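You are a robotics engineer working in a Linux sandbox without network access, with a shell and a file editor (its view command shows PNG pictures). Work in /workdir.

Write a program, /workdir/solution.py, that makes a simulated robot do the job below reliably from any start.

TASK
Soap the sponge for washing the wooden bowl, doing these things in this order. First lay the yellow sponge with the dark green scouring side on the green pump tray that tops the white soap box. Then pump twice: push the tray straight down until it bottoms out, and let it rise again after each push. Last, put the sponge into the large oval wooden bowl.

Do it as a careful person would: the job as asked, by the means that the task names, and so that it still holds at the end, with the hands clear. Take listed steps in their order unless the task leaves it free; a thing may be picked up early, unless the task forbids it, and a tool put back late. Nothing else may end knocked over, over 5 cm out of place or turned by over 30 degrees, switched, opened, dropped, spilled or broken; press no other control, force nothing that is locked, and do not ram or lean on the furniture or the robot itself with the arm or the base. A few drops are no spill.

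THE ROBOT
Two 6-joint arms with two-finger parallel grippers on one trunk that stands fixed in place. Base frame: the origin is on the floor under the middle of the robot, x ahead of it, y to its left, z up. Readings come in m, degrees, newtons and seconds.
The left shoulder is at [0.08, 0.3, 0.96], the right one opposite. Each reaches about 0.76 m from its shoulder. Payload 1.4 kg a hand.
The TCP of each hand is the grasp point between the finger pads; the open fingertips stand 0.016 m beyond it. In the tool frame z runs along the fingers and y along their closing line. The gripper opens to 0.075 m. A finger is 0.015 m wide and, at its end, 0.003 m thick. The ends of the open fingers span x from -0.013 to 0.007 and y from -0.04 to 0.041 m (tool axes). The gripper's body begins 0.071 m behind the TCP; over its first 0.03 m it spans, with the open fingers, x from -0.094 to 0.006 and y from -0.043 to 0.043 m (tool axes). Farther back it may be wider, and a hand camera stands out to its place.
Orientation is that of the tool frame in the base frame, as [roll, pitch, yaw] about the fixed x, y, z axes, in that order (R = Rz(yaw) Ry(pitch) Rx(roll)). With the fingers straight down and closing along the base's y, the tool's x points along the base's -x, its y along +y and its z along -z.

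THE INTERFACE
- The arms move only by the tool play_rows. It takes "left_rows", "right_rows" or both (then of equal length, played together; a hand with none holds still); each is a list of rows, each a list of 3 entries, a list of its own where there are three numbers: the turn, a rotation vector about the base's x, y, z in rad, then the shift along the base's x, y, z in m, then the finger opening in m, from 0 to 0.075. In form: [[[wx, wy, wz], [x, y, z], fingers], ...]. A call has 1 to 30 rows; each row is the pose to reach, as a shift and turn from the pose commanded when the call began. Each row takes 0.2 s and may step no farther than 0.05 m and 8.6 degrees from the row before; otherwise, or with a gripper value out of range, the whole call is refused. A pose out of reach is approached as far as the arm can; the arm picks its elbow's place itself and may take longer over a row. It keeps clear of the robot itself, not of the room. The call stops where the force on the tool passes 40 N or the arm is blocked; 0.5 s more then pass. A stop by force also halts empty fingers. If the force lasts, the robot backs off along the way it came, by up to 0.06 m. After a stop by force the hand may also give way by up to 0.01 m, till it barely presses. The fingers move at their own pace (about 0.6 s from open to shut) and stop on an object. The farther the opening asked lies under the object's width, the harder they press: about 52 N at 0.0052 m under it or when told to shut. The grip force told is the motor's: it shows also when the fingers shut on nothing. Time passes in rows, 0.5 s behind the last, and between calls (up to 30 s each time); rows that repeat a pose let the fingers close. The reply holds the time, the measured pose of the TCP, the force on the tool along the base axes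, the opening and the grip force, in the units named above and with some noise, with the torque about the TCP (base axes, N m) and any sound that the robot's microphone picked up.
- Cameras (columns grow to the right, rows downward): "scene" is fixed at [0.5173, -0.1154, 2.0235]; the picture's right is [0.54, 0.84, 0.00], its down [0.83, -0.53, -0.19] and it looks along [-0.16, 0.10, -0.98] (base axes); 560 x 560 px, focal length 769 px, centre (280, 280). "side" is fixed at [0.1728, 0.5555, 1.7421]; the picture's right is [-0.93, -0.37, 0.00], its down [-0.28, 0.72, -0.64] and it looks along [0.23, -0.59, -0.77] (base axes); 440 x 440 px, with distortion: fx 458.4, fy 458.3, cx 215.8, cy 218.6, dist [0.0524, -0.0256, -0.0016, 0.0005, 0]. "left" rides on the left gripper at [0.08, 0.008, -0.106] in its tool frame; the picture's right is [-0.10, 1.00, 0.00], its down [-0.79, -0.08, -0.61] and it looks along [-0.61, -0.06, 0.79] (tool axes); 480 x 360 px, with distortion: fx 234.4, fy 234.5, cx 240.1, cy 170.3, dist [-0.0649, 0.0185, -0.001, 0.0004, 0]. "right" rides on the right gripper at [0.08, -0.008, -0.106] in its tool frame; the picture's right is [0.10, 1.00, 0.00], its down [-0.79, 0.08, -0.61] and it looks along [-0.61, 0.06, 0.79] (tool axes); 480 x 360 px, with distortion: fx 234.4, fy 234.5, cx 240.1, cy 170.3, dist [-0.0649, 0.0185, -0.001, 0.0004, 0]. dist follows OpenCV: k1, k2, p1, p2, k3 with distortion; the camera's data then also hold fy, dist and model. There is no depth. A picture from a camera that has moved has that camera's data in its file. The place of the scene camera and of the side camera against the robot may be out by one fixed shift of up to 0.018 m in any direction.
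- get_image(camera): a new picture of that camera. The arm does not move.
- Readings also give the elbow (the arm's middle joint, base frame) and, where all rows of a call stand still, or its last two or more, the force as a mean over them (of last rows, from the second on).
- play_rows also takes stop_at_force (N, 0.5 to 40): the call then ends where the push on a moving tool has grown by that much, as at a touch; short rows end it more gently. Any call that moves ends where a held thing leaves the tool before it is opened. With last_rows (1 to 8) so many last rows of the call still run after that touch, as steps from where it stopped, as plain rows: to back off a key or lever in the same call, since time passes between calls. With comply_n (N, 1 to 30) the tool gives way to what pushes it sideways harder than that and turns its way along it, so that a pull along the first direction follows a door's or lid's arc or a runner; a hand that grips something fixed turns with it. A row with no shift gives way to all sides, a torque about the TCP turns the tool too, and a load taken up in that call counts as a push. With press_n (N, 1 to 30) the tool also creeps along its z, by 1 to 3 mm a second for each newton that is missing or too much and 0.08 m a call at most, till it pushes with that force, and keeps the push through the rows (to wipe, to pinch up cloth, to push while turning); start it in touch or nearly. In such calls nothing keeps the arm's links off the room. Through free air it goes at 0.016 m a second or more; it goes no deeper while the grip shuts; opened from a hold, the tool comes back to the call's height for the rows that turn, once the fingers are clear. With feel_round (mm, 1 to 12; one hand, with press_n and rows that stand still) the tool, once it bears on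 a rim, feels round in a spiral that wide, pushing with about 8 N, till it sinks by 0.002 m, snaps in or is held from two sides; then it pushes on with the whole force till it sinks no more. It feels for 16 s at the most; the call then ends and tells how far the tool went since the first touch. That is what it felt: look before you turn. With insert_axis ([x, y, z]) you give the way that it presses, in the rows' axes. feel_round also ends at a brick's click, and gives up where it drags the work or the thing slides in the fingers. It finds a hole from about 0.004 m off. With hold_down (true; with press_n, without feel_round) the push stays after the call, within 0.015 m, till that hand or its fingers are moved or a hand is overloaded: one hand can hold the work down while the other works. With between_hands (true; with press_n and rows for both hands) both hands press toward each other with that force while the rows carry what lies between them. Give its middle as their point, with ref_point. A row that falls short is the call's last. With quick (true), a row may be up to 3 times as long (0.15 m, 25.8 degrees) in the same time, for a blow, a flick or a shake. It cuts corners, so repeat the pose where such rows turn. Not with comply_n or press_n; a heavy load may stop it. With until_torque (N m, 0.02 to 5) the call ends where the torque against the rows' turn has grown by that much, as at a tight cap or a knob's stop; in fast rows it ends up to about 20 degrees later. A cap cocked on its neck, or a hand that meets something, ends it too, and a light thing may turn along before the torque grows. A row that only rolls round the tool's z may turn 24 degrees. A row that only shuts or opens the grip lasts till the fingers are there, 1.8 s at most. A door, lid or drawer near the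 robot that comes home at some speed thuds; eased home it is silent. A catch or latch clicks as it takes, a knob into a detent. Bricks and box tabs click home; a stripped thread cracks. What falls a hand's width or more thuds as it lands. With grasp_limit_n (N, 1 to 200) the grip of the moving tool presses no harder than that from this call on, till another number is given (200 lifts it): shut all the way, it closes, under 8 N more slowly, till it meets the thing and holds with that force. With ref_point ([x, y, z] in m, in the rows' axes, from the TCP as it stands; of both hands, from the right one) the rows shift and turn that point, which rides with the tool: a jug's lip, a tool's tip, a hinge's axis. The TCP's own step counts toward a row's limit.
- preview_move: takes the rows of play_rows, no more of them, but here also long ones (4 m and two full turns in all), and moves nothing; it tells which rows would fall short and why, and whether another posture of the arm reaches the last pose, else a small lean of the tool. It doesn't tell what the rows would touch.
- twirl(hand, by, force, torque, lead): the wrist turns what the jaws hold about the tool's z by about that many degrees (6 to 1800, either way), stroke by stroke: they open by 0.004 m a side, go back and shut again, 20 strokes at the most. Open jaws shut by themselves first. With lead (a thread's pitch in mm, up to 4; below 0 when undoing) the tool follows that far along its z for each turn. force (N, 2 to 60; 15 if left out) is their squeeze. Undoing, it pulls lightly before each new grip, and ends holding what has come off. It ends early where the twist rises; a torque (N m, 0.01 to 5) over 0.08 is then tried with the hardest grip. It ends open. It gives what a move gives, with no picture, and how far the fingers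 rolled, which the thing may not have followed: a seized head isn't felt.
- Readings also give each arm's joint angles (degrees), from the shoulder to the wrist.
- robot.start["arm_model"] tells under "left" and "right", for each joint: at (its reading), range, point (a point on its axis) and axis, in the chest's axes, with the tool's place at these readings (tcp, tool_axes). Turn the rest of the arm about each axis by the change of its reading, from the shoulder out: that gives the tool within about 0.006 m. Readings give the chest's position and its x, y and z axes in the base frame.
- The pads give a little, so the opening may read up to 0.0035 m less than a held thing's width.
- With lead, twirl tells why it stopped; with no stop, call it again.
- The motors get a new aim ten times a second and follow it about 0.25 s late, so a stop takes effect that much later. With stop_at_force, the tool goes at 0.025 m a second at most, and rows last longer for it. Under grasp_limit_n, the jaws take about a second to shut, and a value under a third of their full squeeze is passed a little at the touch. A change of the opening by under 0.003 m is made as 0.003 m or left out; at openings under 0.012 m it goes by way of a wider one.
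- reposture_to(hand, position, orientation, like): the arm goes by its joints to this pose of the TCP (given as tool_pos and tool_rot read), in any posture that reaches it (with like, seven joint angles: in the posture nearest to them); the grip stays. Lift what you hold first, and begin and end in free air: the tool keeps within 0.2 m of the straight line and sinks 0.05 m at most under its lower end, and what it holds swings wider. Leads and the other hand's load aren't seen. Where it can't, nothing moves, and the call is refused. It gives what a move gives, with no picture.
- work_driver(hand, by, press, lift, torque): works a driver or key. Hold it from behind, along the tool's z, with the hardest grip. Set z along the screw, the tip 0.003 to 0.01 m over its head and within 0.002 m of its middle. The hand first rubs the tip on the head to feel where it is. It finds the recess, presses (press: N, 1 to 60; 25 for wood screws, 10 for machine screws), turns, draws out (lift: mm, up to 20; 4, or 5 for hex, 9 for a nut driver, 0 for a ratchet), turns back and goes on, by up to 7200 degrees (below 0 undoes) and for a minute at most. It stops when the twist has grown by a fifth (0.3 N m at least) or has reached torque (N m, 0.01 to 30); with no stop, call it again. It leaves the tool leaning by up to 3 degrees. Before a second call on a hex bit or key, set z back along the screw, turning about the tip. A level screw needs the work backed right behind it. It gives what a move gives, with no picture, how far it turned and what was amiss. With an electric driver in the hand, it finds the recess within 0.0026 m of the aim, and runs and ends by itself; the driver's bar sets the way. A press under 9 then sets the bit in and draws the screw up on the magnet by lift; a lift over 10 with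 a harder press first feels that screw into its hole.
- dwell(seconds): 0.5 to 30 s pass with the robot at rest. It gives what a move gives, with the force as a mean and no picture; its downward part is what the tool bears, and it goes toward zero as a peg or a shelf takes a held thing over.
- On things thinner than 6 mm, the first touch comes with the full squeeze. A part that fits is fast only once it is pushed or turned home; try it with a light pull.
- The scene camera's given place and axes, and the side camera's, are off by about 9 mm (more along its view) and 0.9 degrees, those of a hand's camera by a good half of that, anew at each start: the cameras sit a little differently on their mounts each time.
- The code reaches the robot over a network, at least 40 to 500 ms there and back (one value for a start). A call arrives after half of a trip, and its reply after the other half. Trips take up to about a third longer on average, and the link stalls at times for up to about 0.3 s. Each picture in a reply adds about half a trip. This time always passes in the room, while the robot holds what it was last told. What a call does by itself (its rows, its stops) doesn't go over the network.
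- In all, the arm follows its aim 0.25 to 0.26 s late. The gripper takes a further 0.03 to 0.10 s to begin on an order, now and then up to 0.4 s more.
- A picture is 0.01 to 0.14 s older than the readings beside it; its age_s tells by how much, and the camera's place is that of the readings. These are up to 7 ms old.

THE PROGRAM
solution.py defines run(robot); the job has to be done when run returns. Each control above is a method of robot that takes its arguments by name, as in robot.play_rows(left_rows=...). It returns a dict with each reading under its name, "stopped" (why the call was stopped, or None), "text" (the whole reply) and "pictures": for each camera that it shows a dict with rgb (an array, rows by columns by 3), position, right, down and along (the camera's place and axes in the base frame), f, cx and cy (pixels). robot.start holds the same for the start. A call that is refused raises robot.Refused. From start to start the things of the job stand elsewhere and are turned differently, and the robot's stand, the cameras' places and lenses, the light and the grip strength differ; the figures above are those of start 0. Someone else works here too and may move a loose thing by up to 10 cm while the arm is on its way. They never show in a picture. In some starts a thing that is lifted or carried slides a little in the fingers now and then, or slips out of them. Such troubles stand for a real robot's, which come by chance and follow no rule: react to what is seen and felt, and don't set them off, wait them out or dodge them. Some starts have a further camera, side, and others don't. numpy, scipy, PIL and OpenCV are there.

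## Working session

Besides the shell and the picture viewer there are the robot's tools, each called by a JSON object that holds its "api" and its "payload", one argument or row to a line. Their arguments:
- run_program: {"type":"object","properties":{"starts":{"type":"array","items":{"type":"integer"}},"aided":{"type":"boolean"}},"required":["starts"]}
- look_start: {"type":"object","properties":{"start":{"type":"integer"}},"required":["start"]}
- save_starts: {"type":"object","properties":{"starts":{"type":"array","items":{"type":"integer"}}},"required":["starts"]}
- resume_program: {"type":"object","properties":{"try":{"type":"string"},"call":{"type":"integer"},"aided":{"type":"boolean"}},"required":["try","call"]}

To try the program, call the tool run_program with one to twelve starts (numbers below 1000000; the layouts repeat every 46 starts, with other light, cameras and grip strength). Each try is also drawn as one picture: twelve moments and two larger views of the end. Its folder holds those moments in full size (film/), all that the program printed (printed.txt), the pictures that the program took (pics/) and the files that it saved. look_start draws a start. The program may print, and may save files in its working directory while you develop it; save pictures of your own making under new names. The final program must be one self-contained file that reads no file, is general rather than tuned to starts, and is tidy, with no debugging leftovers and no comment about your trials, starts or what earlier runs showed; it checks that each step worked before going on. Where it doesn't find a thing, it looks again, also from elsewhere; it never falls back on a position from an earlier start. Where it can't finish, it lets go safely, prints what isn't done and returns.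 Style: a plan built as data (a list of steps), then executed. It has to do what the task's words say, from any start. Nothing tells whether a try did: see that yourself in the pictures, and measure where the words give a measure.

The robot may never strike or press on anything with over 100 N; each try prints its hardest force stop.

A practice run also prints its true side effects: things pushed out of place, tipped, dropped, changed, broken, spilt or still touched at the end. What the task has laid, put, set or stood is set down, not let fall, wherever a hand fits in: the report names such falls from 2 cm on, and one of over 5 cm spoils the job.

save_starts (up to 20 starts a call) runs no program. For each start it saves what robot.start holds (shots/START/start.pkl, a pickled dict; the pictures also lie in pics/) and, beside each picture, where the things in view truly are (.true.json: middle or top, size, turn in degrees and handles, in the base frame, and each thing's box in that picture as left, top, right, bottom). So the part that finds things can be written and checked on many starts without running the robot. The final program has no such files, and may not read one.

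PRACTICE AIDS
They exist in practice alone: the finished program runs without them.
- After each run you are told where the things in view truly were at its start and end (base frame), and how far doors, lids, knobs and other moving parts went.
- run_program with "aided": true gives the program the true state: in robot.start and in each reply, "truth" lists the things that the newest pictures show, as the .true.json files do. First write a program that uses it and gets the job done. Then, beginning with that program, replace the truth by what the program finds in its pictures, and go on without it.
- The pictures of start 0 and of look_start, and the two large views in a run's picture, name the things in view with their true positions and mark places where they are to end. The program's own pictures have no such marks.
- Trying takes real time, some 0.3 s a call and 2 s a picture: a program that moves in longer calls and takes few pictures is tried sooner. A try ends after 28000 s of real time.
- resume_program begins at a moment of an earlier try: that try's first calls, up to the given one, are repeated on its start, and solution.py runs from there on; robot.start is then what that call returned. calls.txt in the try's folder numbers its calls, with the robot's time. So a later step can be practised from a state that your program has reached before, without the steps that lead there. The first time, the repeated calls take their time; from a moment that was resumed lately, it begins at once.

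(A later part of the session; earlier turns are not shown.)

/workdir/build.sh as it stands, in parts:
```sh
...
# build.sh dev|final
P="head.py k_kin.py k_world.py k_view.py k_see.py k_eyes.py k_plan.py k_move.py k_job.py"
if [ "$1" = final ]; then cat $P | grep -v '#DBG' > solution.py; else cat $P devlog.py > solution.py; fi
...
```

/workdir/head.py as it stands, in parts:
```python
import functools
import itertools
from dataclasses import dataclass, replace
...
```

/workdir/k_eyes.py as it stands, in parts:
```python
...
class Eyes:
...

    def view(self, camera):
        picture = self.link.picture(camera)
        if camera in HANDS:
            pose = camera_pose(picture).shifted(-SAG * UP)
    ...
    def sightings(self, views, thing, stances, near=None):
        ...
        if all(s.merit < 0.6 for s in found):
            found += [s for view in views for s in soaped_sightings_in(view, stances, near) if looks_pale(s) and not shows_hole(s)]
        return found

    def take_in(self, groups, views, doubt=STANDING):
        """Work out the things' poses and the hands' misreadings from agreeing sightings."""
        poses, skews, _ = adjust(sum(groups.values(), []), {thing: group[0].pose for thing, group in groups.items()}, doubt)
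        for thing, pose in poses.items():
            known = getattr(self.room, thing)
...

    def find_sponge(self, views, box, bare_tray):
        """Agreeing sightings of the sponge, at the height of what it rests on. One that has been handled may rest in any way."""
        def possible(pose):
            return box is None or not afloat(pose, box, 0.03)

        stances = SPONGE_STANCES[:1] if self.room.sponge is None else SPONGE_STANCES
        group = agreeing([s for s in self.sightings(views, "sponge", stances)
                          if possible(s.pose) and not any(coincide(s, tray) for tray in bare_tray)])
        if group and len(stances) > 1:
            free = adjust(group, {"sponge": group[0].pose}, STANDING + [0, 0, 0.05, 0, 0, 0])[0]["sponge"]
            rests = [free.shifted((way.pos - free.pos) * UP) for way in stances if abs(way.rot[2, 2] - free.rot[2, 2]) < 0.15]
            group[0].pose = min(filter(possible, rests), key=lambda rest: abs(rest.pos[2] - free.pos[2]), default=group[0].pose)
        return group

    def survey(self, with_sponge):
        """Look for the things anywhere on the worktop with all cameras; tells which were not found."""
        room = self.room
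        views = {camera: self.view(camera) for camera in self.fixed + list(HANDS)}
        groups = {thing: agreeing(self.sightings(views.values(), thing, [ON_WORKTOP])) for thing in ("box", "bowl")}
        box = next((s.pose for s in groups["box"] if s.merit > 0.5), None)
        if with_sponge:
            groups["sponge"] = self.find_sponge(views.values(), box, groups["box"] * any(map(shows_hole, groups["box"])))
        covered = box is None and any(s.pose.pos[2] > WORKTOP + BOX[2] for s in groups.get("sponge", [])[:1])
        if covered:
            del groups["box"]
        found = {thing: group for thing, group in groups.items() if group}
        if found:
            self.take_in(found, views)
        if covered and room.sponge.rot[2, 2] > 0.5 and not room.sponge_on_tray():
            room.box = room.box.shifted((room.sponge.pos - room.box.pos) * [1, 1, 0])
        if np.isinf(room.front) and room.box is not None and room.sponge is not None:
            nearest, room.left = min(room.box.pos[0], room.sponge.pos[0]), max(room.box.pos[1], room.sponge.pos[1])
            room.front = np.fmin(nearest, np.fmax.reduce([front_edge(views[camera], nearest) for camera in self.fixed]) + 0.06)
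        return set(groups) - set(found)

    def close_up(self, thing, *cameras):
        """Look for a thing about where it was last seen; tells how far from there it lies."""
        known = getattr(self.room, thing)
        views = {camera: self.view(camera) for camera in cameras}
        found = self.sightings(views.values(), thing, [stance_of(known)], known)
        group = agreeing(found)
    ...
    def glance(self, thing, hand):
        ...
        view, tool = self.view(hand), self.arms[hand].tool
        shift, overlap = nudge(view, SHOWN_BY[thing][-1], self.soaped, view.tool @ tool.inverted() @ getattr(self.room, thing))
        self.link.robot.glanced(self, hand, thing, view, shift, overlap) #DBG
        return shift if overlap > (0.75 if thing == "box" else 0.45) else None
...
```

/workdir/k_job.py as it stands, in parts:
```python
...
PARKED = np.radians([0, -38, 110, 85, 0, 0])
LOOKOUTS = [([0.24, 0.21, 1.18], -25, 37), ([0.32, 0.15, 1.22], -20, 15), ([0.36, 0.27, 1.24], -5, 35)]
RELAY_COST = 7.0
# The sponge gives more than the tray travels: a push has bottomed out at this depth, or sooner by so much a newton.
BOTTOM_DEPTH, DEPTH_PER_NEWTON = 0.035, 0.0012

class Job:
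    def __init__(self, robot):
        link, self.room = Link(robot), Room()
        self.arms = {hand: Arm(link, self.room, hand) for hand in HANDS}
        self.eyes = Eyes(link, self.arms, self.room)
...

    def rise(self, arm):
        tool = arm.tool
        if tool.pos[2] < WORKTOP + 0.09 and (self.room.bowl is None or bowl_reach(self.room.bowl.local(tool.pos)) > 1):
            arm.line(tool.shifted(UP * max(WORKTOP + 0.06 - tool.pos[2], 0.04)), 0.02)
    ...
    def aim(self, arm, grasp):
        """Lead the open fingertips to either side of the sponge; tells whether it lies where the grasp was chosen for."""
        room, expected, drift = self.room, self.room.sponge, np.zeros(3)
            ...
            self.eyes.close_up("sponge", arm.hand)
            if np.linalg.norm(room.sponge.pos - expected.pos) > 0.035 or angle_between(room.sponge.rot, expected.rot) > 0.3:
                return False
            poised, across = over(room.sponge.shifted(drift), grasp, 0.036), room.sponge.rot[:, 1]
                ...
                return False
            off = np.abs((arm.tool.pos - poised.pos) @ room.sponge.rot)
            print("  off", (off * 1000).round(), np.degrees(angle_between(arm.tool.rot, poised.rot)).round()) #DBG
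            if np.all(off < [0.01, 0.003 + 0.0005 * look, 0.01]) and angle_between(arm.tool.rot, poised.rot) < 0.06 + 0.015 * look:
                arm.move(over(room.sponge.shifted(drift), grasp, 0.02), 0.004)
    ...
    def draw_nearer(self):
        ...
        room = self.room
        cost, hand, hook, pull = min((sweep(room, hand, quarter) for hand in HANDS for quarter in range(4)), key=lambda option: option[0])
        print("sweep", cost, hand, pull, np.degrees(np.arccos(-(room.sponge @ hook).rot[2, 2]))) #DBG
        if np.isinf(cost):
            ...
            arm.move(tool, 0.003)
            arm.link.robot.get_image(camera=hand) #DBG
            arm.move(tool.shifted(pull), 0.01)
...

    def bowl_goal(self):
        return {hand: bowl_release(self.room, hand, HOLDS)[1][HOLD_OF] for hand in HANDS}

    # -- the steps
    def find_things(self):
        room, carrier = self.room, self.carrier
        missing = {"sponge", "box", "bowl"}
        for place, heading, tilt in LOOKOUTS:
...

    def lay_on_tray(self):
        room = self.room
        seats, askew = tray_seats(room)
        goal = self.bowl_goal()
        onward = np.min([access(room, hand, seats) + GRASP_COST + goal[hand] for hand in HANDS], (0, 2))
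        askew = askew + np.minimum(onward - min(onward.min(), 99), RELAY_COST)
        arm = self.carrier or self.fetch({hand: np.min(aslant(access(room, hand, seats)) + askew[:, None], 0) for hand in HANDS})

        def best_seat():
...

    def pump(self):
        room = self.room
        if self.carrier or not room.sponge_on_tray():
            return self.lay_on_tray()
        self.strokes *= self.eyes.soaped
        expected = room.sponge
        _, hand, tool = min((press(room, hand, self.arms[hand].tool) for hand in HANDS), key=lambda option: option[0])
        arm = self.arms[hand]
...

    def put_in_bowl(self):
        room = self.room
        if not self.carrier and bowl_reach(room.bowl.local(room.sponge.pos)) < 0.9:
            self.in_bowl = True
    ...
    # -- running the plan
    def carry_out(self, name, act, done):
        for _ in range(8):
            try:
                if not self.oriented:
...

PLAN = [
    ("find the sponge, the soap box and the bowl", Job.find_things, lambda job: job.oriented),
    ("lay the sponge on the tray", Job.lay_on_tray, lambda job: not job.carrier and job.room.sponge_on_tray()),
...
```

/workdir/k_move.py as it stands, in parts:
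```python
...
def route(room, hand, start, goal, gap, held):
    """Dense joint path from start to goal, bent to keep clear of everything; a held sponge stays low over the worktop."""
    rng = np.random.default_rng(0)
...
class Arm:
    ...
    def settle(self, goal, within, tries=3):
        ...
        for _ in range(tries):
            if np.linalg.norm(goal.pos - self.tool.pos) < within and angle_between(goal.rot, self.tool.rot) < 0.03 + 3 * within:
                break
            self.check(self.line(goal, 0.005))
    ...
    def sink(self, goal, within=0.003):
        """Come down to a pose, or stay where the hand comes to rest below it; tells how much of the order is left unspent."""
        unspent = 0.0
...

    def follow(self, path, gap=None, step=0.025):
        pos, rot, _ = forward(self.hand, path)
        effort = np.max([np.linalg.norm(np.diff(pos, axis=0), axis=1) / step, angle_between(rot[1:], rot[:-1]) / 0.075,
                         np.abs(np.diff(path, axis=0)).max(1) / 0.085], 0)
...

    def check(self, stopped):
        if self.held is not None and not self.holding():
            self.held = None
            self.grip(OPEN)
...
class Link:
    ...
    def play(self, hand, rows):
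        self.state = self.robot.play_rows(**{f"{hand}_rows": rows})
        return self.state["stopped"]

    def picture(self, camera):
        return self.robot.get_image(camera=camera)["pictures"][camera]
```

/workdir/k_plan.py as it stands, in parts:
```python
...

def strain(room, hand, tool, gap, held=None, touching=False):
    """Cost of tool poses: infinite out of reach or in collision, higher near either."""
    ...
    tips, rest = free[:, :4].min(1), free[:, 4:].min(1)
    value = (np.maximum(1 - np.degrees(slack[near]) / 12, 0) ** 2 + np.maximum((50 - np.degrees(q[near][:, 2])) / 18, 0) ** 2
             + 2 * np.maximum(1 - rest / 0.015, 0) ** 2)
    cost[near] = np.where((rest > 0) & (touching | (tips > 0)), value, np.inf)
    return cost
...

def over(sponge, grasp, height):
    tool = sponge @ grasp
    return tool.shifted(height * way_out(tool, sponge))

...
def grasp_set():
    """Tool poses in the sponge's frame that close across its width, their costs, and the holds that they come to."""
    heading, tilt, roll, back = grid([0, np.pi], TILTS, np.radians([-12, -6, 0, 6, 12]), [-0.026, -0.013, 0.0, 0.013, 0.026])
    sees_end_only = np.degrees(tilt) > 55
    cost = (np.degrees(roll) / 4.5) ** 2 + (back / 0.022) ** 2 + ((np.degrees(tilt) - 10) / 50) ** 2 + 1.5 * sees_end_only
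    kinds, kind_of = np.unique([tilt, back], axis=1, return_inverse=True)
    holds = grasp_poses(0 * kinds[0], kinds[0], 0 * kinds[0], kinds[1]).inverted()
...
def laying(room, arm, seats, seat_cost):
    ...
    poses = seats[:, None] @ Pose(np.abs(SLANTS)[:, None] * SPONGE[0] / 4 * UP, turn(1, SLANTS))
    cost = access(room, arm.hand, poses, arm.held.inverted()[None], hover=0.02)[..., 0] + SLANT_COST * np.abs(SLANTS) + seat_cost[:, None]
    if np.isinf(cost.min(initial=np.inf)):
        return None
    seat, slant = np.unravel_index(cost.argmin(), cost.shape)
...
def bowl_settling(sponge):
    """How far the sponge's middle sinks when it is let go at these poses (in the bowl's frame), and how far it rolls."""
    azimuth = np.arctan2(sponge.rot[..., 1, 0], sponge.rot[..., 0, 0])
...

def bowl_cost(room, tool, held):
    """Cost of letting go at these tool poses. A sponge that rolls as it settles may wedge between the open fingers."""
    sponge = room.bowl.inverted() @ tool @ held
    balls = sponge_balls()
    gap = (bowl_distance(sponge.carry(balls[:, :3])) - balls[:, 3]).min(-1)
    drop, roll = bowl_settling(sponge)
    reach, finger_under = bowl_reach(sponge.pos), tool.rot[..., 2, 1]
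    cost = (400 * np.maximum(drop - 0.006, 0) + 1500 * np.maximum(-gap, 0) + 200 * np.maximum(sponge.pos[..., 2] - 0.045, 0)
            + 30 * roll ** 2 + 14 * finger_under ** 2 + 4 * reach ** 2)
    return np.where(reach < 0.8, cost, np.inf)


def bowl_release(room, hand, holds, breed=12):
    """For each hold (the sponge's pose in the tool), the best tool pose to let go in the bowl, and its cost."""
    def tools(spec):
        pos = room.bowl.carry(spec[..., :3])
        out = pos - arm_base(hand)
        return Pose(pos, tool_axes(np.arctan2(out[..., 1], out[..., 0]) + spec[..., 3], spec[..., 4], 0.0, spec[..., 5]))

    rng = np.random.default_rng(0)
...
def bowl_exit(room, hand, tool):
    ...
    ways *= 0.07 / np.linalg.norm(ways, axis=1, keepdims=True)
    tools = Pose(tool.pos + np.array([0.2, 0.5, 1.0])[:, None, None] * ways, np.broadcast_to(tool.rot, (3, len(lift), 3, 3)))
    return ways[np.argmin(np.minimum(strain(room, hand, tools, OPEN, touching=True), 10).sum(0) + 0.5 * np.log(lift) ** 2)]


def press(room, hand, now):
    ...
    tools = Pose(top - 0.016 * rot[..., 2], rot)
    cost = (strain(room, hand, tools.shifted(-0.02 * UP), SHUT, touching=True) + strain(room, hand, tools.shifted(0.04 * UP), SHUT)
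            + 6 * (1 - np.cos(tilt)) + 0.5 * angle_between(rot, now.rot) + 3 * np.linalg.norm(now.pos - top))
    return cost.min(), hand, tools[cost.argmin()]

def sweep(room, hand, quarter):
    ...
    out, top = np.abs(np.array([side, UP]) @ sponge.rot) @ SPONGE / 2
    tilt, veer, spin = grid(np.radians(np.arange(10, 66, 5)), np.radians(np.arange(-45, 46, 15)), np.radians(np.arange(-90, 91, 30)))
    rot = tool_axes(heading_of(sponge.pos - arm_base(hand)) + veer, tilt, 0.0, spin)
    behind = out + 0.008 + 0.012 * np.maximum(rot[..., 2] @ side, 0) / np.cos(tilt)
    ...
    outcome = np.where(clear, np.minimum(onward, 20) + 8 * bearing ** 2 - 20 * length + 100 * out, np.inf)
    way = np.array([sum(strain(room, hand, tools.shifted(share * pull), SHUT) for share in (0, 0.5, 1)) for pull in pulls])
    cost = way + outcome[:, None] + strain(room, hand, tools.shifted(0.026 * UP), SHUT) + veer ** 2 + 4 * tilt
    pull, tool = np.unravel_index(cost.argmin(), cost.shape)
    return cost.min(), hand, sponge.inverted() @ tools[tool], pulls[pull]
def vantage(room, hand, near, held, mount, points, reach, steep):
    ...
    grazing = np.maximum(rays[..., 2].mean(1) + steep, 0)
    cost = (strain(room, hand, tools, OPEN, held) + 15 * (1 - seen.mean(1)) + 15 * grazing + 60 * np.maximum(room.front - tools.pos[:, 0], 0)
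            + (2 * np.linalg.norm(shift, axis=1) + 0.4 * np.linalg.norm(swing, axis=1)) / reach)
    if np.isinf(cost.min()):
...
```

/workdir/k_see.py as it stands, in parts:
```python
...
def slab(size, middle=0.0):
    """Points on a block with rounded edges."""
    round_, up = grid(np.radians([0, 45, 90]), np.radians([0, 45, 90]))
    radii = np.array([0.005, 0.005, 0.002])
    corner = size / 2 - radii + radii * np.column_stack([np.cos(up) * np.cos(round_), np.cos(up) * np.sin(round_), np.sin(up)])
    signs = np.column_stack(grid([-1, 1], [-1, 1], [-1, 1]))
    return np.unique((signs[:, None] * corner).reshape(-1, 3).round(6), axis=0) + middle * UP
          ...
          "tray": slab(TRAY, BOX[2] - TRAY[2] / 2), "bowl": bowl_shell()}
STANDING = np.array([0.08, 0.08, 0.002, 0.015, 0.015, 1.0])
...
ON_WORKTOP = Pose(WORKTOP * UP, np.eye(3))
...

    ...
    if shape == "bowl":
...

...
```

```bash
cd /workdir; export OMP_NUM_THREADS=1; cat > /tmp/e1.py <<'E'
import sys; sys.path.insert(0,'/workdir')
from ed import *
sub('head.py','import functools\n','''"""Soap a sponge on the pump tray of a soap box, and put it into a wooden bowl.

The things are found by fitting their known shapes to outlines in the pictures, and are looked at again with a hand's
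camera just before each touch. PLAN, at the end of the file, lists the steps with a check for each; after a setback
the worktop is surveyed anew and the step is taken up again. Lengths are in metres and angles in radians.
"""
import functools
''')
# world
sub('k_world.py','''        return np.minimum(box_distance(self.box.local(places), BOX * [0.5, 0.5, 1]), bowl_distance(self.bowl.local(places + 0.08 * UP)))
''','''        return np.minimum(self.from_box(places), bowl_distance(self.bowl.local(places + 0.08 * UP)))
''')
sub('k_world.py','''    def room_at(self, places):''','''    def from_box(self, points):
        return box_distance(self.box.local(points), BOX * [0.5, 0.5, 1])

    def room_at(self, places):''')
sub('k_world.py','gaps.append(box_distance(self.box.local(centres), BOX * [0.5, 0.5, 1]))','gaps.append(self.from_box(centres))')
sub('k_world.py','''"""Centres of the arm's balls and their distance from the worktop, the things, the furniture and the other arm."""''','''"""Centres of the arm's balls and their distance from worktop, things, furniture and the other arm."""''')
sub('k_world.py','''BOWL_OUTSIDE = (''','''# The bowl's wall: shares of the way from its middle to its rim, and the heights there.
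BOWL_OUTSIDE = (''')
sub('k_world.py','''FINGER_END = (''','''# Two cross-sections of a finger in the tool frame: z, the span in x, and the thickness.
FINGER_END = (''')
sub('k_world.py','''SAG = 0.01
''','''SAG = 0.01  # a hand hangs about this much lower than its motors read
''')
sub('k_world.py','''def bowl_field(cell=0.0025):
''','''def bowl_field(cell=0.0025):
    """Distance from the bowl's wall, on a grid over one quarter of it."""
''')
# view
sub('k_view.py','''        return (greenness * np.interp(red / (green + 1e-3), [0.35, 0.75], [0, 1]) * np.sqrt(red / self.white)).astype(np.float32)
''','''        paleness = np.interp(red / (green + 1e-3), [0.35, 0.75], [0, 1])
        return (greenness * paleness * np.sqrt(red / self.white)).astype(np.float32)
''')
sub('k_view.py','''"""Flat pixels on a convex blob's edge, without dents, the picture's border and what borders on hidden pixels."""''','''"""Flat pixels on a convex blob's edge, save for dents and what borders on the frame or on hidden pixels."""''')
sub('k_view.py','''    def sample(self, image, pixels):''','''    def frames(self, pixels):
        return np.all((pixels > 0) & (pixels < self.val.shape[::-1]), -1)

    def hides(self, pixels):
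        return self.sample(self.hidden.astype(np.float32), pixels) > 0

    def sample(self, image, pixels):''')
# see
sub('k_see.py','''    corner = size / 2 - radii + radii * np.column_stack([np.cos(up) * np.cos(round_), np.cos(up) * np.sin(round_), np.sin(up)])
''','''    outward = np.column_stack([np.cos(up) * np.cos(around), np.cos(up) * np.sin(around), np.sin(up)])
    corner = size / 2 - radii + radii * outward
''')
sub('k_see.py','round_, up = grid','around, up = grid')
sub('k_see.py','''SPONGE_STANCES = [ON_WORKTOP @ way for way in [LYING, ON_EDGE, LYING.shifted(BOX * UP), ON_EDGE.shifted(BOX * UP), *LEANING]]
''','''ON_TRAY = [way.shifted(BOX * UP) for way in (LYING, ON_EDGE)]
SPONGE_STANCES = [ON_WORKTOP @ way for way in [LYING, ON_EDGE, *ON_TRAY, *LEANING]]
''')
sub('k_see.py','''STANDING = np.array([0.08, 0.08, 0.002, 0.015, 0.015, 1.0])
''','''STANDING = np.array([0.08, 0.08, 0.002, 0.015, 0.015, 1.0])  # doubt in the place and turn of a thing at rest
''')
between('k_see.py','''    if shape == "bowl":
        return [view.coloured(26''','def opened','''    if shape == "bowl":
        woods = ((44, 0.6, 0.4), (42, 0.5, 0.5), (39, 0.42, 0.6), (39, 0.66, 0.55))
        return [view.coloured(26, *limits) for limits in woods]
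    if shape == "tray":
        return [green & (red > level) for level in (0.17, 0.26, 0.34)]
    if soaped:
        pale = view.rgb[..., 0] / (view.rgb[..., 1] + 1e-3)
        levels = (0.45, 0.56, 0.6, 0.64, 0.68, 0.72) if shape == "sponge" else ()
        return [green & (pale > level) & (red > 0.17) for level in levels]
    pads = [green & (red < level) for level in (0.2, 0.28, 0.4, 0.6)]
    if shape == "pad":
        return pads
    return [pad | view.coloured(40, 100, sat, 0.2) for pad, sat in zip(pads, (0.45, 0.55, 0.5, 0.45))]


''')
sub('k_see.py','''"""The sighting with the pose that suits its outline best, and a merit from 0 to 1 for how well that explains the blob."""''','''"""The sighting with the pose that suits its outline best, and its merit (0 to 1) in explaining the blob."""''')
between('k_see.py','def sightings_in(','def contrast(','''def sighting_of(view, thing, shape, blob):
    """The part of a blob's outline that is the thing's own edge, and the pixels that may hide the rest."""
    hidden = view.hidden & ~blob
    if shape == "tray":
        hidden |= view.coloured(40, 100, 0.5, 0.3)
    if shape == "bowl" and view.tool is None:
        hidden |= view.ahead > view.ahead[blob].max() - 0.012
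    return Sighting(view, thing, shape, view.outline(blob, hidden)), hidden


def first_guess(sighting, place, stance):
    """The stance at this place, turned so that it comes nearest to the outline."""
    def miss(guess):
        corners = sighting.view.project_flat(guess.carry(SHAPES[sighting.shape]))
        return np.abs(outside_by(corners, sighting.edge)).mean()

    return min((Pose(place * [1, 1, 0], turn(2, yaw)) @ stance for yaw in np.radians(np.arange(0, 180, 15))), key=miss)


def sightings_in(view, thing, stances, soaped=False, near=None):
    """Every patch that may show the thing in one of the stances (poses over the origin), the most telling first."""
    found = []
    for stance, shape in itertools.product(stances, SHOWN_BY[thing]):
        if shape == "pad" and stance.rot[2, 2] < 0.5:
            continue
        for blob, place in blobs(view, shape, soaped, stance.pos[2], near):
            sighting, hidden = sighting_of(view, thing, shape, blob)
            if len(sighting.edge) < 25:
                continue
            for guess in [first_guess(sighting, place, stance)] + ([] if near is None else [near]):
                fitted = fit_outline(sighting, blob, hidden, guess)
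                if near is not None:
                    moved, turned = np.linalg.norm((fitted.pose.pos - near.pos)[:2]), fitted.pose.yaw - near.yaw
                    fitted.merit *= (0.8 + 0.2 * np.exp(-(moved / 0.01) ** 2)) * (1 - 0.4 * np.sin(turned) ** 2)
                found.append(fitted)
    return sorted(found, key=lambda s: -s.merit)


''')
sub('k_see.py','def fit_outline(sighting, blob, hidden, guess, doubt):','def fit_outline(sighting, blob, hidden, guess):')
sub('k_see.py','adjust([sighting], {sighting.thing: guess}, doubt)','adjust([sighting], {sighting.thing: guess})')
sub('k_see.py','''    seen = np.all((pixels > 0) & (pixels < view.val.shape[::-1]), -1)
    seen &= (view.sample(view.hidden.astype(np.float32), pixels + across) == 0) | ((inside > 0.3) & ~view.carried.any())
''','''    seen = view.frames(pixels) & (~view.hides(pixels + across) | ((inside > 0.3) & ~view.carried.any()))
''')
sub('k_see.py','''    fits = np.nan_to_num(contrast(view, likeness, view.project(rim[seen] + NUDGES[:, None]), across[seen]), nan=0.4).mean(1)
''','''    pixels = view.project(rim[seen] + NUDGES[:, None])
    fits = np.nan_to_num(contrast(view, likeness, pixels, across[seen]), nan=0.4).mean(1)
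''')
sub('k_see.py','''    start = Pose(np.append(best.pos[0, :2], guess.pos[2]), turn(2, best[0].yaw - guess.yaw) @ guess.rot)
    return [replace(fit_outline(sighting, blob, hidden, start, STANDING), merit=fits.max() ** 4)] if len(sighting.edge) > 25 else []
''','''    if len(sighting.edge) <= 25:
        return []
    start = Pose(np.append(best.pos[0, :2], guess.pos[2]), turn(2, best[0].yaw - guess.yaw) @ guess.rot)
    return [replace(fit_outline(sighting, blob, hidden, start), merit=fits.max() ** 4)]
''')
sub('k_see.py','''    return soaped_sponge_near(view, near) or [
        fine for rough in sightings_in(view, "sponge", stances, True, near)[:1] for fine in soaped_sponge_near(view, rough.pose)]
''','''    found = soaped_sponge_near(view, near)
    if not found:
        for rough in sightings_in(view, "sponge", stances, True, near)[:1]:
            found = soaped_sponge_near(view, rough.pose)
    return found
''')
sub('k_see.py','''    seen = np.all((pixels > 0) & (pixels < view.val.shape[::-1]), -1) & (view.sample(view.hidden.astype(np.float32), pixels) == 0)
''','''    seen = view.frames(pixels) & ~view.hides(pixels)
''')
sub('k_see.py','''    def weight(group):
        mirrored''','''    def weight(group):
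        """Far to the right, a patch may well be a reflection."""
        mirrored''')
sub('k_see.py','''class Sighting:
''','''class Sighting:
    """An outline in one picture that may be a thing's."""
''')
# eyes
sub('k_eyes.py','''            found += [s for view in views for s in soaped_sightings_in(view, stances, near) if looks_pale(s) and not shows_hole(s)]
''','''            soaped = (s for view in views for s in soaped_sightings_in(view, stances, near))
            found += [s for s in soaped if looks_pale(s) and not shows_hole(s)]
''')
sub('k_eyes.py','''        poses, skews, _ = adjust(sum(groups.values(), []), {thing: group[0].pose for thing, group in groups.items()}, doubt)
''','''        guesses = {thing: group[0].pose for thing, group in groups.items()}
        poses, skews, _ = adjust(sum(groups.values(), []), guesses, doubt)
''')
between('k_eyes.py','    def find_sponge(','    def close_up(','''    def find_sponge(self, views, box, bare_tray):
        """Agreeing sightings of the sponge, at the height of what it rests on. Once handled, it may rest in any way."""
        def possible(pose):
            return box is None or not afloat(pose, box, 0.03)

        untouched = self.room.sponge is None or self.room.box is None
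        stances = SPONGE_STANCES[:1] if untouched else SPONGE_STANCES
        group = agreeing([s for s in self.sightings(views, "sponge", stances)
                          if possible(s.pose) and not any(coincide(s, tray) for tray in bare_tray)])
        if group and not untouched:
            free = adjust(group, {"sponge": group[0].pose}, STANDING + [0, 0, 0.05, 0, 0, 0])[0]["sponge"]
            ways = [way for way in stances if abs(way.rot[2, 2] - free.rot[2, 2]) < 0.15]
            rests = filter(possible, [free.shifted((way.pos - free.pos) * UP) for way in ways])
            group[0].pose = min(rests, key=lambda rest: abs(rest.pos[2] - free.pos[2]), default=group[0].pose)
        return group

    def survey(self, with_sponge):
        """Look for the things anywhere on the worktop with all cameras; tells which were not found."""
        room = self.room
        views = {camera: self.view(camera) for camera in self.fixed + list(HANDS)}
        groups = {thing: agreeing(self.sightings(views.values(), thing, [ON_WORKTOP])) for thing in ("box", "bowl")}
        box = next((s.pose for s in groups["box"] if s.merit > 0.5), None)
        if with_sponge:
            bare_tray = groups["box"] if any(map(shows_hole, groups["box"])) else []
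            groups["sponge"] = self.find_sponge(views.values(), box, bare_tray)
        covered = box is None and any(s.pose.pos[2] > WORKTOP + BOX[2] for s in groups.get("sponge", [])[:1])
        if covered:
            del groups["box"]
        found = {thing: group for thing, group in groups.items() if group}
        if found:
            self.take_in(found, views)
        if covered and room.sponge.rot[2, 2] > 0.5 and not room.sponge_on_tray():
            room.box = room.box.shifted((room.sponge.pos - room.box.pos) * [1, 1, 0])
        if np.isinf(room.front) and room.box is not None and room.sponge is not None:
            nearest, room.left = min(room.box.pos[0], room.sponge.pos[0]), max(room.box.pos[1], room.sponge.pos[1])
            edge = np.fmax.reduce([front_edge(views[camera], nearest) for camera in self.fixed])
            room.front = np.fmin(nearest, edge + 0.06)
        return set(groups) - set(found)

''')
sub('k_eyes.py','''        shift, overlap = nudge(view, SHOWN_BY[thing][-1], self.soaped, view.tool @ tool.inverted() @ getattr(self.room, thing))
''','''        expected = view.tool @ tool.inverted() @ getattr(self.room, thing)
        shift, overlap = nudge(view, SHOWN_BY[thing][-1], self.soaped, expected)
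''')
sub('k_eyes.py','''    def view(self, camera):
''','''    def view(self, camera):
        """A new picture, with the pixels marked that the arms and a carried sponge cover."""
''')
# plan
sub('k_plan.py','''    value = (np.maximum(1 - np.degrees(slack[near]) / 12, 0) ** 2 + np.maximum((50 - np.degrees(q[near][:, 2])) / 18, 0) ** 2
             + 2 * np.maximum(1 - rest / 0.015, 0) ** 2)
''','''    value = (shortfall(np.degrees(slack[near]), 12) + shortfall(np.degrees(q[near][:, 2]) - 32, 18)
             + 2 * shortfall(rest, 0.015))
''')
sub('k_plan.py','''def strain(room''','''def shortfall(margin, ample):
    """0 where a margin is ample, 1 where none is left."""
    return np.maximum(1 - margin / ample, 0) ** 2


def strain(room''')
between('k_plan.py','''    heading, tilt, roll, back = grid([0, np.pi]''','''    kinds, kind_of''','''    rolls, backs = np.radians([-12, -6, 0, 6, 12]), [-0.026, -0.013, 0.0, 0.013, 0.026]
    heading, tilt, roll, back = grid([0, np.pi], TILTS, rolls, backs)
    sees_end_only = np.degrees(tilt) > 55
    cost = ((np.degrees(roll) / 4.5) ** 2 + (back / 0.022) ** 2 + ((np.degrees(tilt) - 10) / 50) ** 2
            + 1.5 * sees_end_only)
''')
sub('k_plan.py','''    cost = access(room, arm.hand, poses, arm.held.inverted()[None], hover=0.02)[..., 0] + SLANT_COST * np.abs(SLANTS) + seat_cost[:, None]
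''','''    cost = access(room, arm.hand, poses, arm.held.inverted()[None], hover=0.02)[..., 0]
    cost += SLANT_COST * np.abs(SLANTS) + seat_cost[:, None]
''')
sub('k_plan.py','''"""How far the sponge's middle sinks when it is let go at these poses (in the bowl's frame), and how far it rolls."""''','''"""How far the sponge's middle sinks when let go at these poses (in the bowl's frame), and how far it rolls."""''')
between('k_plan.py','def bowl_cost(','def bowl_release(','''def bowl_cost(room, tool, held):
    """Cost of letting go at these tool poses. The opening fingers need room at the rim, and a sponge that rolls
    as it settles may wedge between them."""
    def from_wall(pose, balls):
        return (bowl_distance(pose.carry(balls[:, :3])) - balls[:, 3]).min(-1)

    hand = room.bowl.inverted() @ tool
    sponge = hand @ held
    drop, roll = bowl_settling(sponge)
    reach, finger_under = bowl_reach(sponge.pos), tool.rot[..., 2, 1]
    cost = (400 * np.maximum(drop - 0.006, 0) + 200 * np.maximum(sponge.pos[..., 2] - 0.045, 0)
            + 1500 * np.maximum(-from_wall(sponge, sponge_balls()), 0)
            + 3 * shortfall(from_wall(hand, hand_balls(OPEN)[4:10]), 0.015)
            + 30 * roll ** 2 + 14 * finger_under ** 2 + 4 * reach ** 2)
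    return np.where(reach < 0.8, cost, np.inf)


''')
sub('k_plan.py','''        out = pos - arm_base(hand)
        return Pose(pos, tool_axes(np.arctan2(out[..., 1], out[..., 0]) + spec[..., 3], spec[..., 4], 0.0, spec[..., 5]))
''','''        return Pose(pos, tool_axes(heading_of(pos - arm_base(hand)) + spec[..., 3], spec[..., 4], 0.0, spec[..., 5]))
''')
sub('k_plan.py','''    tools = Pose(tool.pos + np.array([0.2, 0.5, 1.0])[:, None, None] * ways, np.broadcast_to(tool.rot, (3, len(lift), 3, 3)))
    return ways[np.argmin(np.minimum(strain(room, hand, tools, OPEN, touching=True), 10).sum(0) + 0.5 * np.log(lift) ** 2)]
''','''    places = tool.pos + np.array([0.2, 0.5, 1.0])[:, None, None] * ways
    cost = strain(room, hand, Pose(places, np.broadcast_to(tool.rot, places.shape + (3,))), OPEN, touching=True)
    return ways[np.argmin(np.minimum(cost, 10).sum(0) + 0.5 * np.log(lift) ** 2)]
''')
sub('k_plan.py','''    cost = (strain(room, hand, tools.shifted(-0.02 * UP), SHUT, touching=True) + strain(room, hand, tools.shifted(0.04 * UP), SHUT)
''','''    cost = (strain(room, hand, tools.shifted(-0.02 * UP), SHUT, touching=True)
            + strain(room, hand, tools.shifted(0.04 * UP), SHUT)
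''')
sub('k_plan.py','''    tilt, veer, spin = grid(np.radians(np.arange(10, 66, 5)), np.radians(np.arange(-45, 46, 15)), np.radians(np.arange(-90, 91, 30)))
''','''    tilt, veer, spin = np.radians(grid(np.arange(10, 66, 5), np.arange(-45, 46, 15), np.arange(-90, 91, 30)))
''')
sub('k_plan.py','''    way = np.array([sum(strain(room, hand, tools.shifted(share * pull), SHUT) for share in (0, 0.5, 1)) for pull in pulls])
''','''    way = sum(np.array([strain(room, hand, tools.shifted(part * pull), SHUT) for pull in pulls]) for part in (0, .5, 1))
'''.replace('''    way = sum(np.array([strain(room, hand, tools.shifted(part * pull), SHUT) for pull in pulls]) for part in (0, .5, 1))
''','''    way = np.array([sum(strain(room, hand, tools.shifted(share * pull), SHUT) for share in (0, 0.5, 1))
                    for pull in pulls])
'''))
sub('k_plan.py','''    cost = (strain(room, hand, tools, OPEN, held) + 15 * (1 - seen.mean(1)) + 15 * grazing + 60 * np.maximum(room.front - tools.pos[:, 0], 0)
''','''    past_edge = np.maximum(room.front - tools.pos[:, 0], 0)
    cost = (strain(room, hand, tools, OPEN, held) + 15 * (1 - seen.mean(1)) + 15 * grazing + 60 * past_edge
''')
sub('k_plan.py','''def over(sponge, grasp, height):
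''','''def over(sponge, grasp, height):
    """The tool's pose for a grasp, drawn back so far along its way out."""
''')
# move
sub('k_move.py','''"""Dense joint path from start to goal, bent to keep clear of everything; a held sponge stays low over the worktop."""''','''"""Dense joint path from start to goal, bent to keep clear of all; a held sponge stays low over the worktop."""''')
sub('k_move.py','''            if np.linalg.norm(goal.pos - self.tool.pos) < within and angle_between(goal.rot, self.tool.rot) < 0.03 + 3 * within:
''','''            tool = self.tool
            if np.linalg.norm(goal.pos - tool.pos) < within and angle_between(goal.rot, tool.rot) < 0.03 + 3 * within:
''')
sub('k_move.py','''"""Come down to a pose, or stay where the hand comes to rest below it; tells how much of the order is left unspent."""''','''"""Come down to a pose, or to where the hand rests below it; tells how much of the order is left unspent."""''')
sub('k_move.py','''        self.state = self.robot.play_rows(**{f"{hand}_rows": rows})
''','''        try:
            self.state = self.robot.play_rows(**{f"{hand}_rows": rows})
        except self.robot.Refused as refusal:
            raise Setback(f"a move was refused: {refusal}") from refusal
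''')
sub('k_move.py','''    def check(self, stopped):
''','''    def check(self, stopped):
        """After a move: the sponge must still be held, and nothing must have stopped the arm."""
''')
sub('k_move.py','''    def follow(self, path, gap=None, step=0.025):
''','''    def follow(self, path, gap=None, step=0.025):
        """Play a joint path at a pace that keeps each row's shift and turn small."""
''')
# job
sub('k_job.py','''"""Lead the open fingertips to either side of the sponge; tells whether it lies where the grasp was chosen for."""''','''"""Lead the open fingertips to either side of the sponge; tells whether the grasp still suits how it lies."""''')
sub('k_job.py','''            if np.linalg.norm(room.sponge.pos - expected.pos) > 0.035 or angle_between(room.sponge.rot, expected.rot) > 0.3:
''','''            moved, turned = np.linalg.norm(room.sponge.pos - expected.pos), angle_between(room.sponge.rot, expected.rot)
            if moved > 0.035 or turned > 0.3:
''')
sub('k_job.py','''            off = np.abs((arm.tool.pos - poised.pos) @ room.sponge.rot)
''','''            off, askew = np.abs((arm.tool.pos - poised.pos) @ room.sponge.rot), angle_between(arm.tool.rot, poised.rot)
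''')
sub('k_job.py','''0.01]) and angle_between(arm.tool.rot, poised.rot) < 0.06 + 0.015 * look:''','''0.01]) and askew < 0.06 + 0.015 * look:''')
sub('k_job.py','''        cost, hand, hook, pull = min((sweep(room, hand, quarter) for hand in HANDS for quarter in range(4)), key=lambda option: option[0])
''','''        cost, hand, hook, pull = cheapest(sweep(room, hand, quarter) for hand in HANDS for quarter in range(4))
''')
sub('k_job.py','''min((press(room, hand, self.arms[hand].tool) for hand in HANDS), key=lambda option: option[0])''','''cheapest(press(room, hand, self.arms[hand].tool) for hand in HANDS)''')
sub('k_plan.py','''def strain(room''','''def cheapest(options):
    return min(options, key=lambda option: option[0])


def strain(room''')
sub('k_job.py','''        arm = self.carrier or self.fetch({hand: np.min(aslant(access(room, hand, seats)) + askew[:, None], 0) for hand in HANDS})
''','''        tray_goal = {hand: np.min(aslant(access(room, hand, seats)) + askew[:, None], 0) for hand in HANDS}
        arm = self.carrier or self.fetch(tray_goal)
''')
sub('k_job.py','''        goal = self.bowl_goal()
        onward = np.min([access(room, hand, seats) + GRASP_COST + goal[hand] for hand in HANDS], (0, 2))''','''        bowl_goal = self.bowl_goal()
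        onward = np.min([access(room, hand, seats) + GRASP_COST + bowl_goal[hand] for hand in HANDS], (0, 2))''')
sub('k_job.py','''        self.strokes *= self.eyes.soaped
''','''        if not self.eyes.soaped:
            self.strokes = 0
''')
sub('k_job.py','''    def pump(self):
''','''    def pump(self):
        """One stroke through the sponge. It counts if soap came, and if the sponge has stayed on the tray."""
''')
sub('k_job.py','''    def lay_on_tray(self):
''','''    def lay_on_tray(self):
        """Lay the sponge on the tray, turned so that it can be taken on to the bowl."""
''')
sub('k_job.py','''    def find_things(self):
''','''    def find_things(self):
        """Survey the worktop, from one lookout after another until all things have been seen."""
''')
sub('k_job.py','''    def put_in_bowl(self):
''','''    def put_in_bowl(self):
        """Set the sponge down inside the bowl, and look in after it."""
''')
sub('k_job.py','''    def bowl_goal(self):
''','''    def bowl_goal(self):
        """For each hand and grasp, the cost of putting the sponge into the bowl."""
''')
sub('k_job.py','''    def rise(self, arm):
''','''    def rise(self, arm):
        """Lift a hand that is low over the worktop straight up."""
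''')
sub('k_job.py','''    def carry_out(self, name, act, done):
''','''    def carry_out(self, name, act, done):
        """Work at one step until its check holds; tells whether it came to that."""
''')
sub('k_job.py','''LOOKOUTS = [''','''# Poses to survey from, for the left hand: place, heading and tilt in degrees.
LOOKOUTS = [''')
sub('k_job.py','''RELAY_COST = 7.0
''','''RELAY_COST = 7.0  # for setting the sponge down on the way and taking it anew
''')
sub('k_job.py','''class Job:
''','''class Job:
    """The steps of the job, and what is known of their outcome."""

''')
sub('k_job.py','''PLAN = [
''','''# Each step: what it is, how it is done, and how to tell that it worked.
PLAN = [
''')
E
python /tmp/e1.py && ./build.sh final && awk 'length>120{print FILENAME":"NR": "$0}' solution.py; grep -n "doubt" k_eyes.py k_see.py; ./build.sh dev
```

```text
1646 solution.py
k_eyes.py:77:    def take_in(self, groups, views, doubt=STANDING):
k_eyes.py:80:        poses, skews, _ = adjust(sum(groups.values(), []), guesses, doubt)
k_eyes.py:142:        first, doubt = group[0], STANDING
k_eyes.py:145:            first.pose, doubt = Pose(first.pose.pos, turn(2, -turned) @ first.pose.rot), np.append(STANDING[:5], 0.06)
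k_eyes.py:146:        self.take_in({thing: group}, views, doubt)
k_see.py:22:STANDING = np.array([0.08, 0.08, 0.002, 0.015, 0.015, 1.0])  # doubt in the place and turn of a thing at rest
k_see.py:92:def adjust(sightings, guesses, doubt=STANDING):
k_see.py:99:                 for name, step in zip(guesses, x * doubt)}
k_see.py:250:            if (apart < 2.5 * s.view.doubt[3] + 0.05 / lengths[1] and abs(np.sin(s.pose.yaw - anchor.pose.yaw)) < 0.5
1735 solution.py
```

```bash
cd /workdir; export OMP_NUM_THREADS=1; cat > equiv.py <<'E'
import sys,pickle,numpy as np,types
src=''.join(l for f in "head.py k_kin.py k_world.py k_view.py k_see.py k_eyes.py k_plan.py k_move.py k_job.py".split() for l in open(f) if '#DBG' not in l)
src=src.replace('+ 3 * shortfall(from_wall','+ 0 * shortfall(from_wall')
for d in sys.argv[1:]:
    m=types.ModuleType('m');sys.modules['m']=m;exec(compile(src,'sol','exec'),m.__dict__)
    L=pickle.load(open(f'runs/{d}/log.pkl','rb'));calls=[e for e in L[1:] if e[0] in('play_rows','get_image')]
    class R:
        Refused=type('Refused',(Exception,),{});start=L[0][2];i=0;worst=0
        def play_rows(s,**k):
            while calls[s.i][0]!='play_rows': s.i+=1
            e=calls[s.i];s.i+=1
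            (a,ra),=k.items();rb=e[1].get(a)
            assert rb is not None and len(ra)==len(rb),(s.i,a,len(ra),rb and len(rb))
            s.worst=max(s.worst,max(abs(np.r_[x[0],x[1],x[2]]-np.r_[y[0],y[1],y[2]]).max() for x,y in zip(ra,rb)))
            return e[2]
        def get_image(s,camera):
            j=s.i
            while not(calls[j][0]=='get_image' and calls[j][1]['camera']==camera): j+=1
            assert all(c[0]=='get_image' for c in calls[s.i:j]),(s.i,j)
            s.i=j+1;return calls[j][2]
    r=R()
    try: m.run(r)
    except AssertionError as e: print('diverged',e)
    print(d,r.i,len(calls),r.worst,flush=True)
E
(timeout 560 python equiv.py 027_start60 027_start64 027_start68 027_start70 > /tmp/a.txt 2>&1 & timeout 560 python equiv.py 027_start67 027_start57 027_start69 027_start71 > /tmp/b.txt 2>&1; wait); cat /tmp/a.txt /tmp/b.txt
```

```text
diverged (41, 'left_rows', 10, 11)
027_start60 41 130 0.003419040431483767
diverged (54, 'left_rows', 7, 8)
027_start64 54 167 0.001476985197524378
diverged (57, 'left_rows', 6, 7)
027_start68 57 99 0.01607903699824497
diverged (68, 'left_rows', 3, 2)
027_start70 68 126 0.10426521687546364
lay the sponge on the tray: the box is not to be seen where it was
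diverged (67, 'right_rows', 20, 21)
027_start67 67 115 0.0027662476965334267
diverged (70, 'left_rows', 5, 4)
027_start57 70 137 0.0029804103451626096
diverged (39, 'right_rows', 8, 7)
027_start69 39 116 0.0009433888733510701
diverged (37, 'right_rows', 7, 8)
027_start71 37 119 0
```

```bash
cd /workdir; export OMP_NUM_THREADS=1; python - <<'E'
s=open('equiv.py').read()
s=s.replace("for l in open(f) if '#DBG' not in l)","for l in open(f))+open('devlog.py').read().replace('robot.save()','pass')")
open('equiv.py','w').write(s)
E
(timeout 560 python equiv.py 027_start60 027_start64 027_start68 027_start70 > /tmp/a.txt 2>&1 & timeout 560 python equiv.py 027_start67 027_start57 027_start69 027_start71 > /tmp/b.txt 2>&1; wait); cat /tmp/a.txt /tmp/b.txt
```

```text
Done: the sponge is soaped and lies in the bowl.
027_start60 130 130 0
Done: the sponge is soaped and lies in the bowl.
027_start64 167 167 0
Done: the sponge is soaped and lies in the bowl.
027_start68 99 99 0
Done: the sponge is soaped and lies in the bowl.
027_start70 126 126 0
lay the sponge on the tray: the box is not to be seen where it was
Done: the sponge is soaped and lies in the bowl.
027_start67 115 115 0
Done: the sponge is soaped and lies in the bowl.
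027_start57 137 137 0
Done: the sponge is soaped and lies in the bowl.
027_start69 116 116 0
Done: the sponge is soaped and lies in the bowl.
027_start71 119 119 0
```

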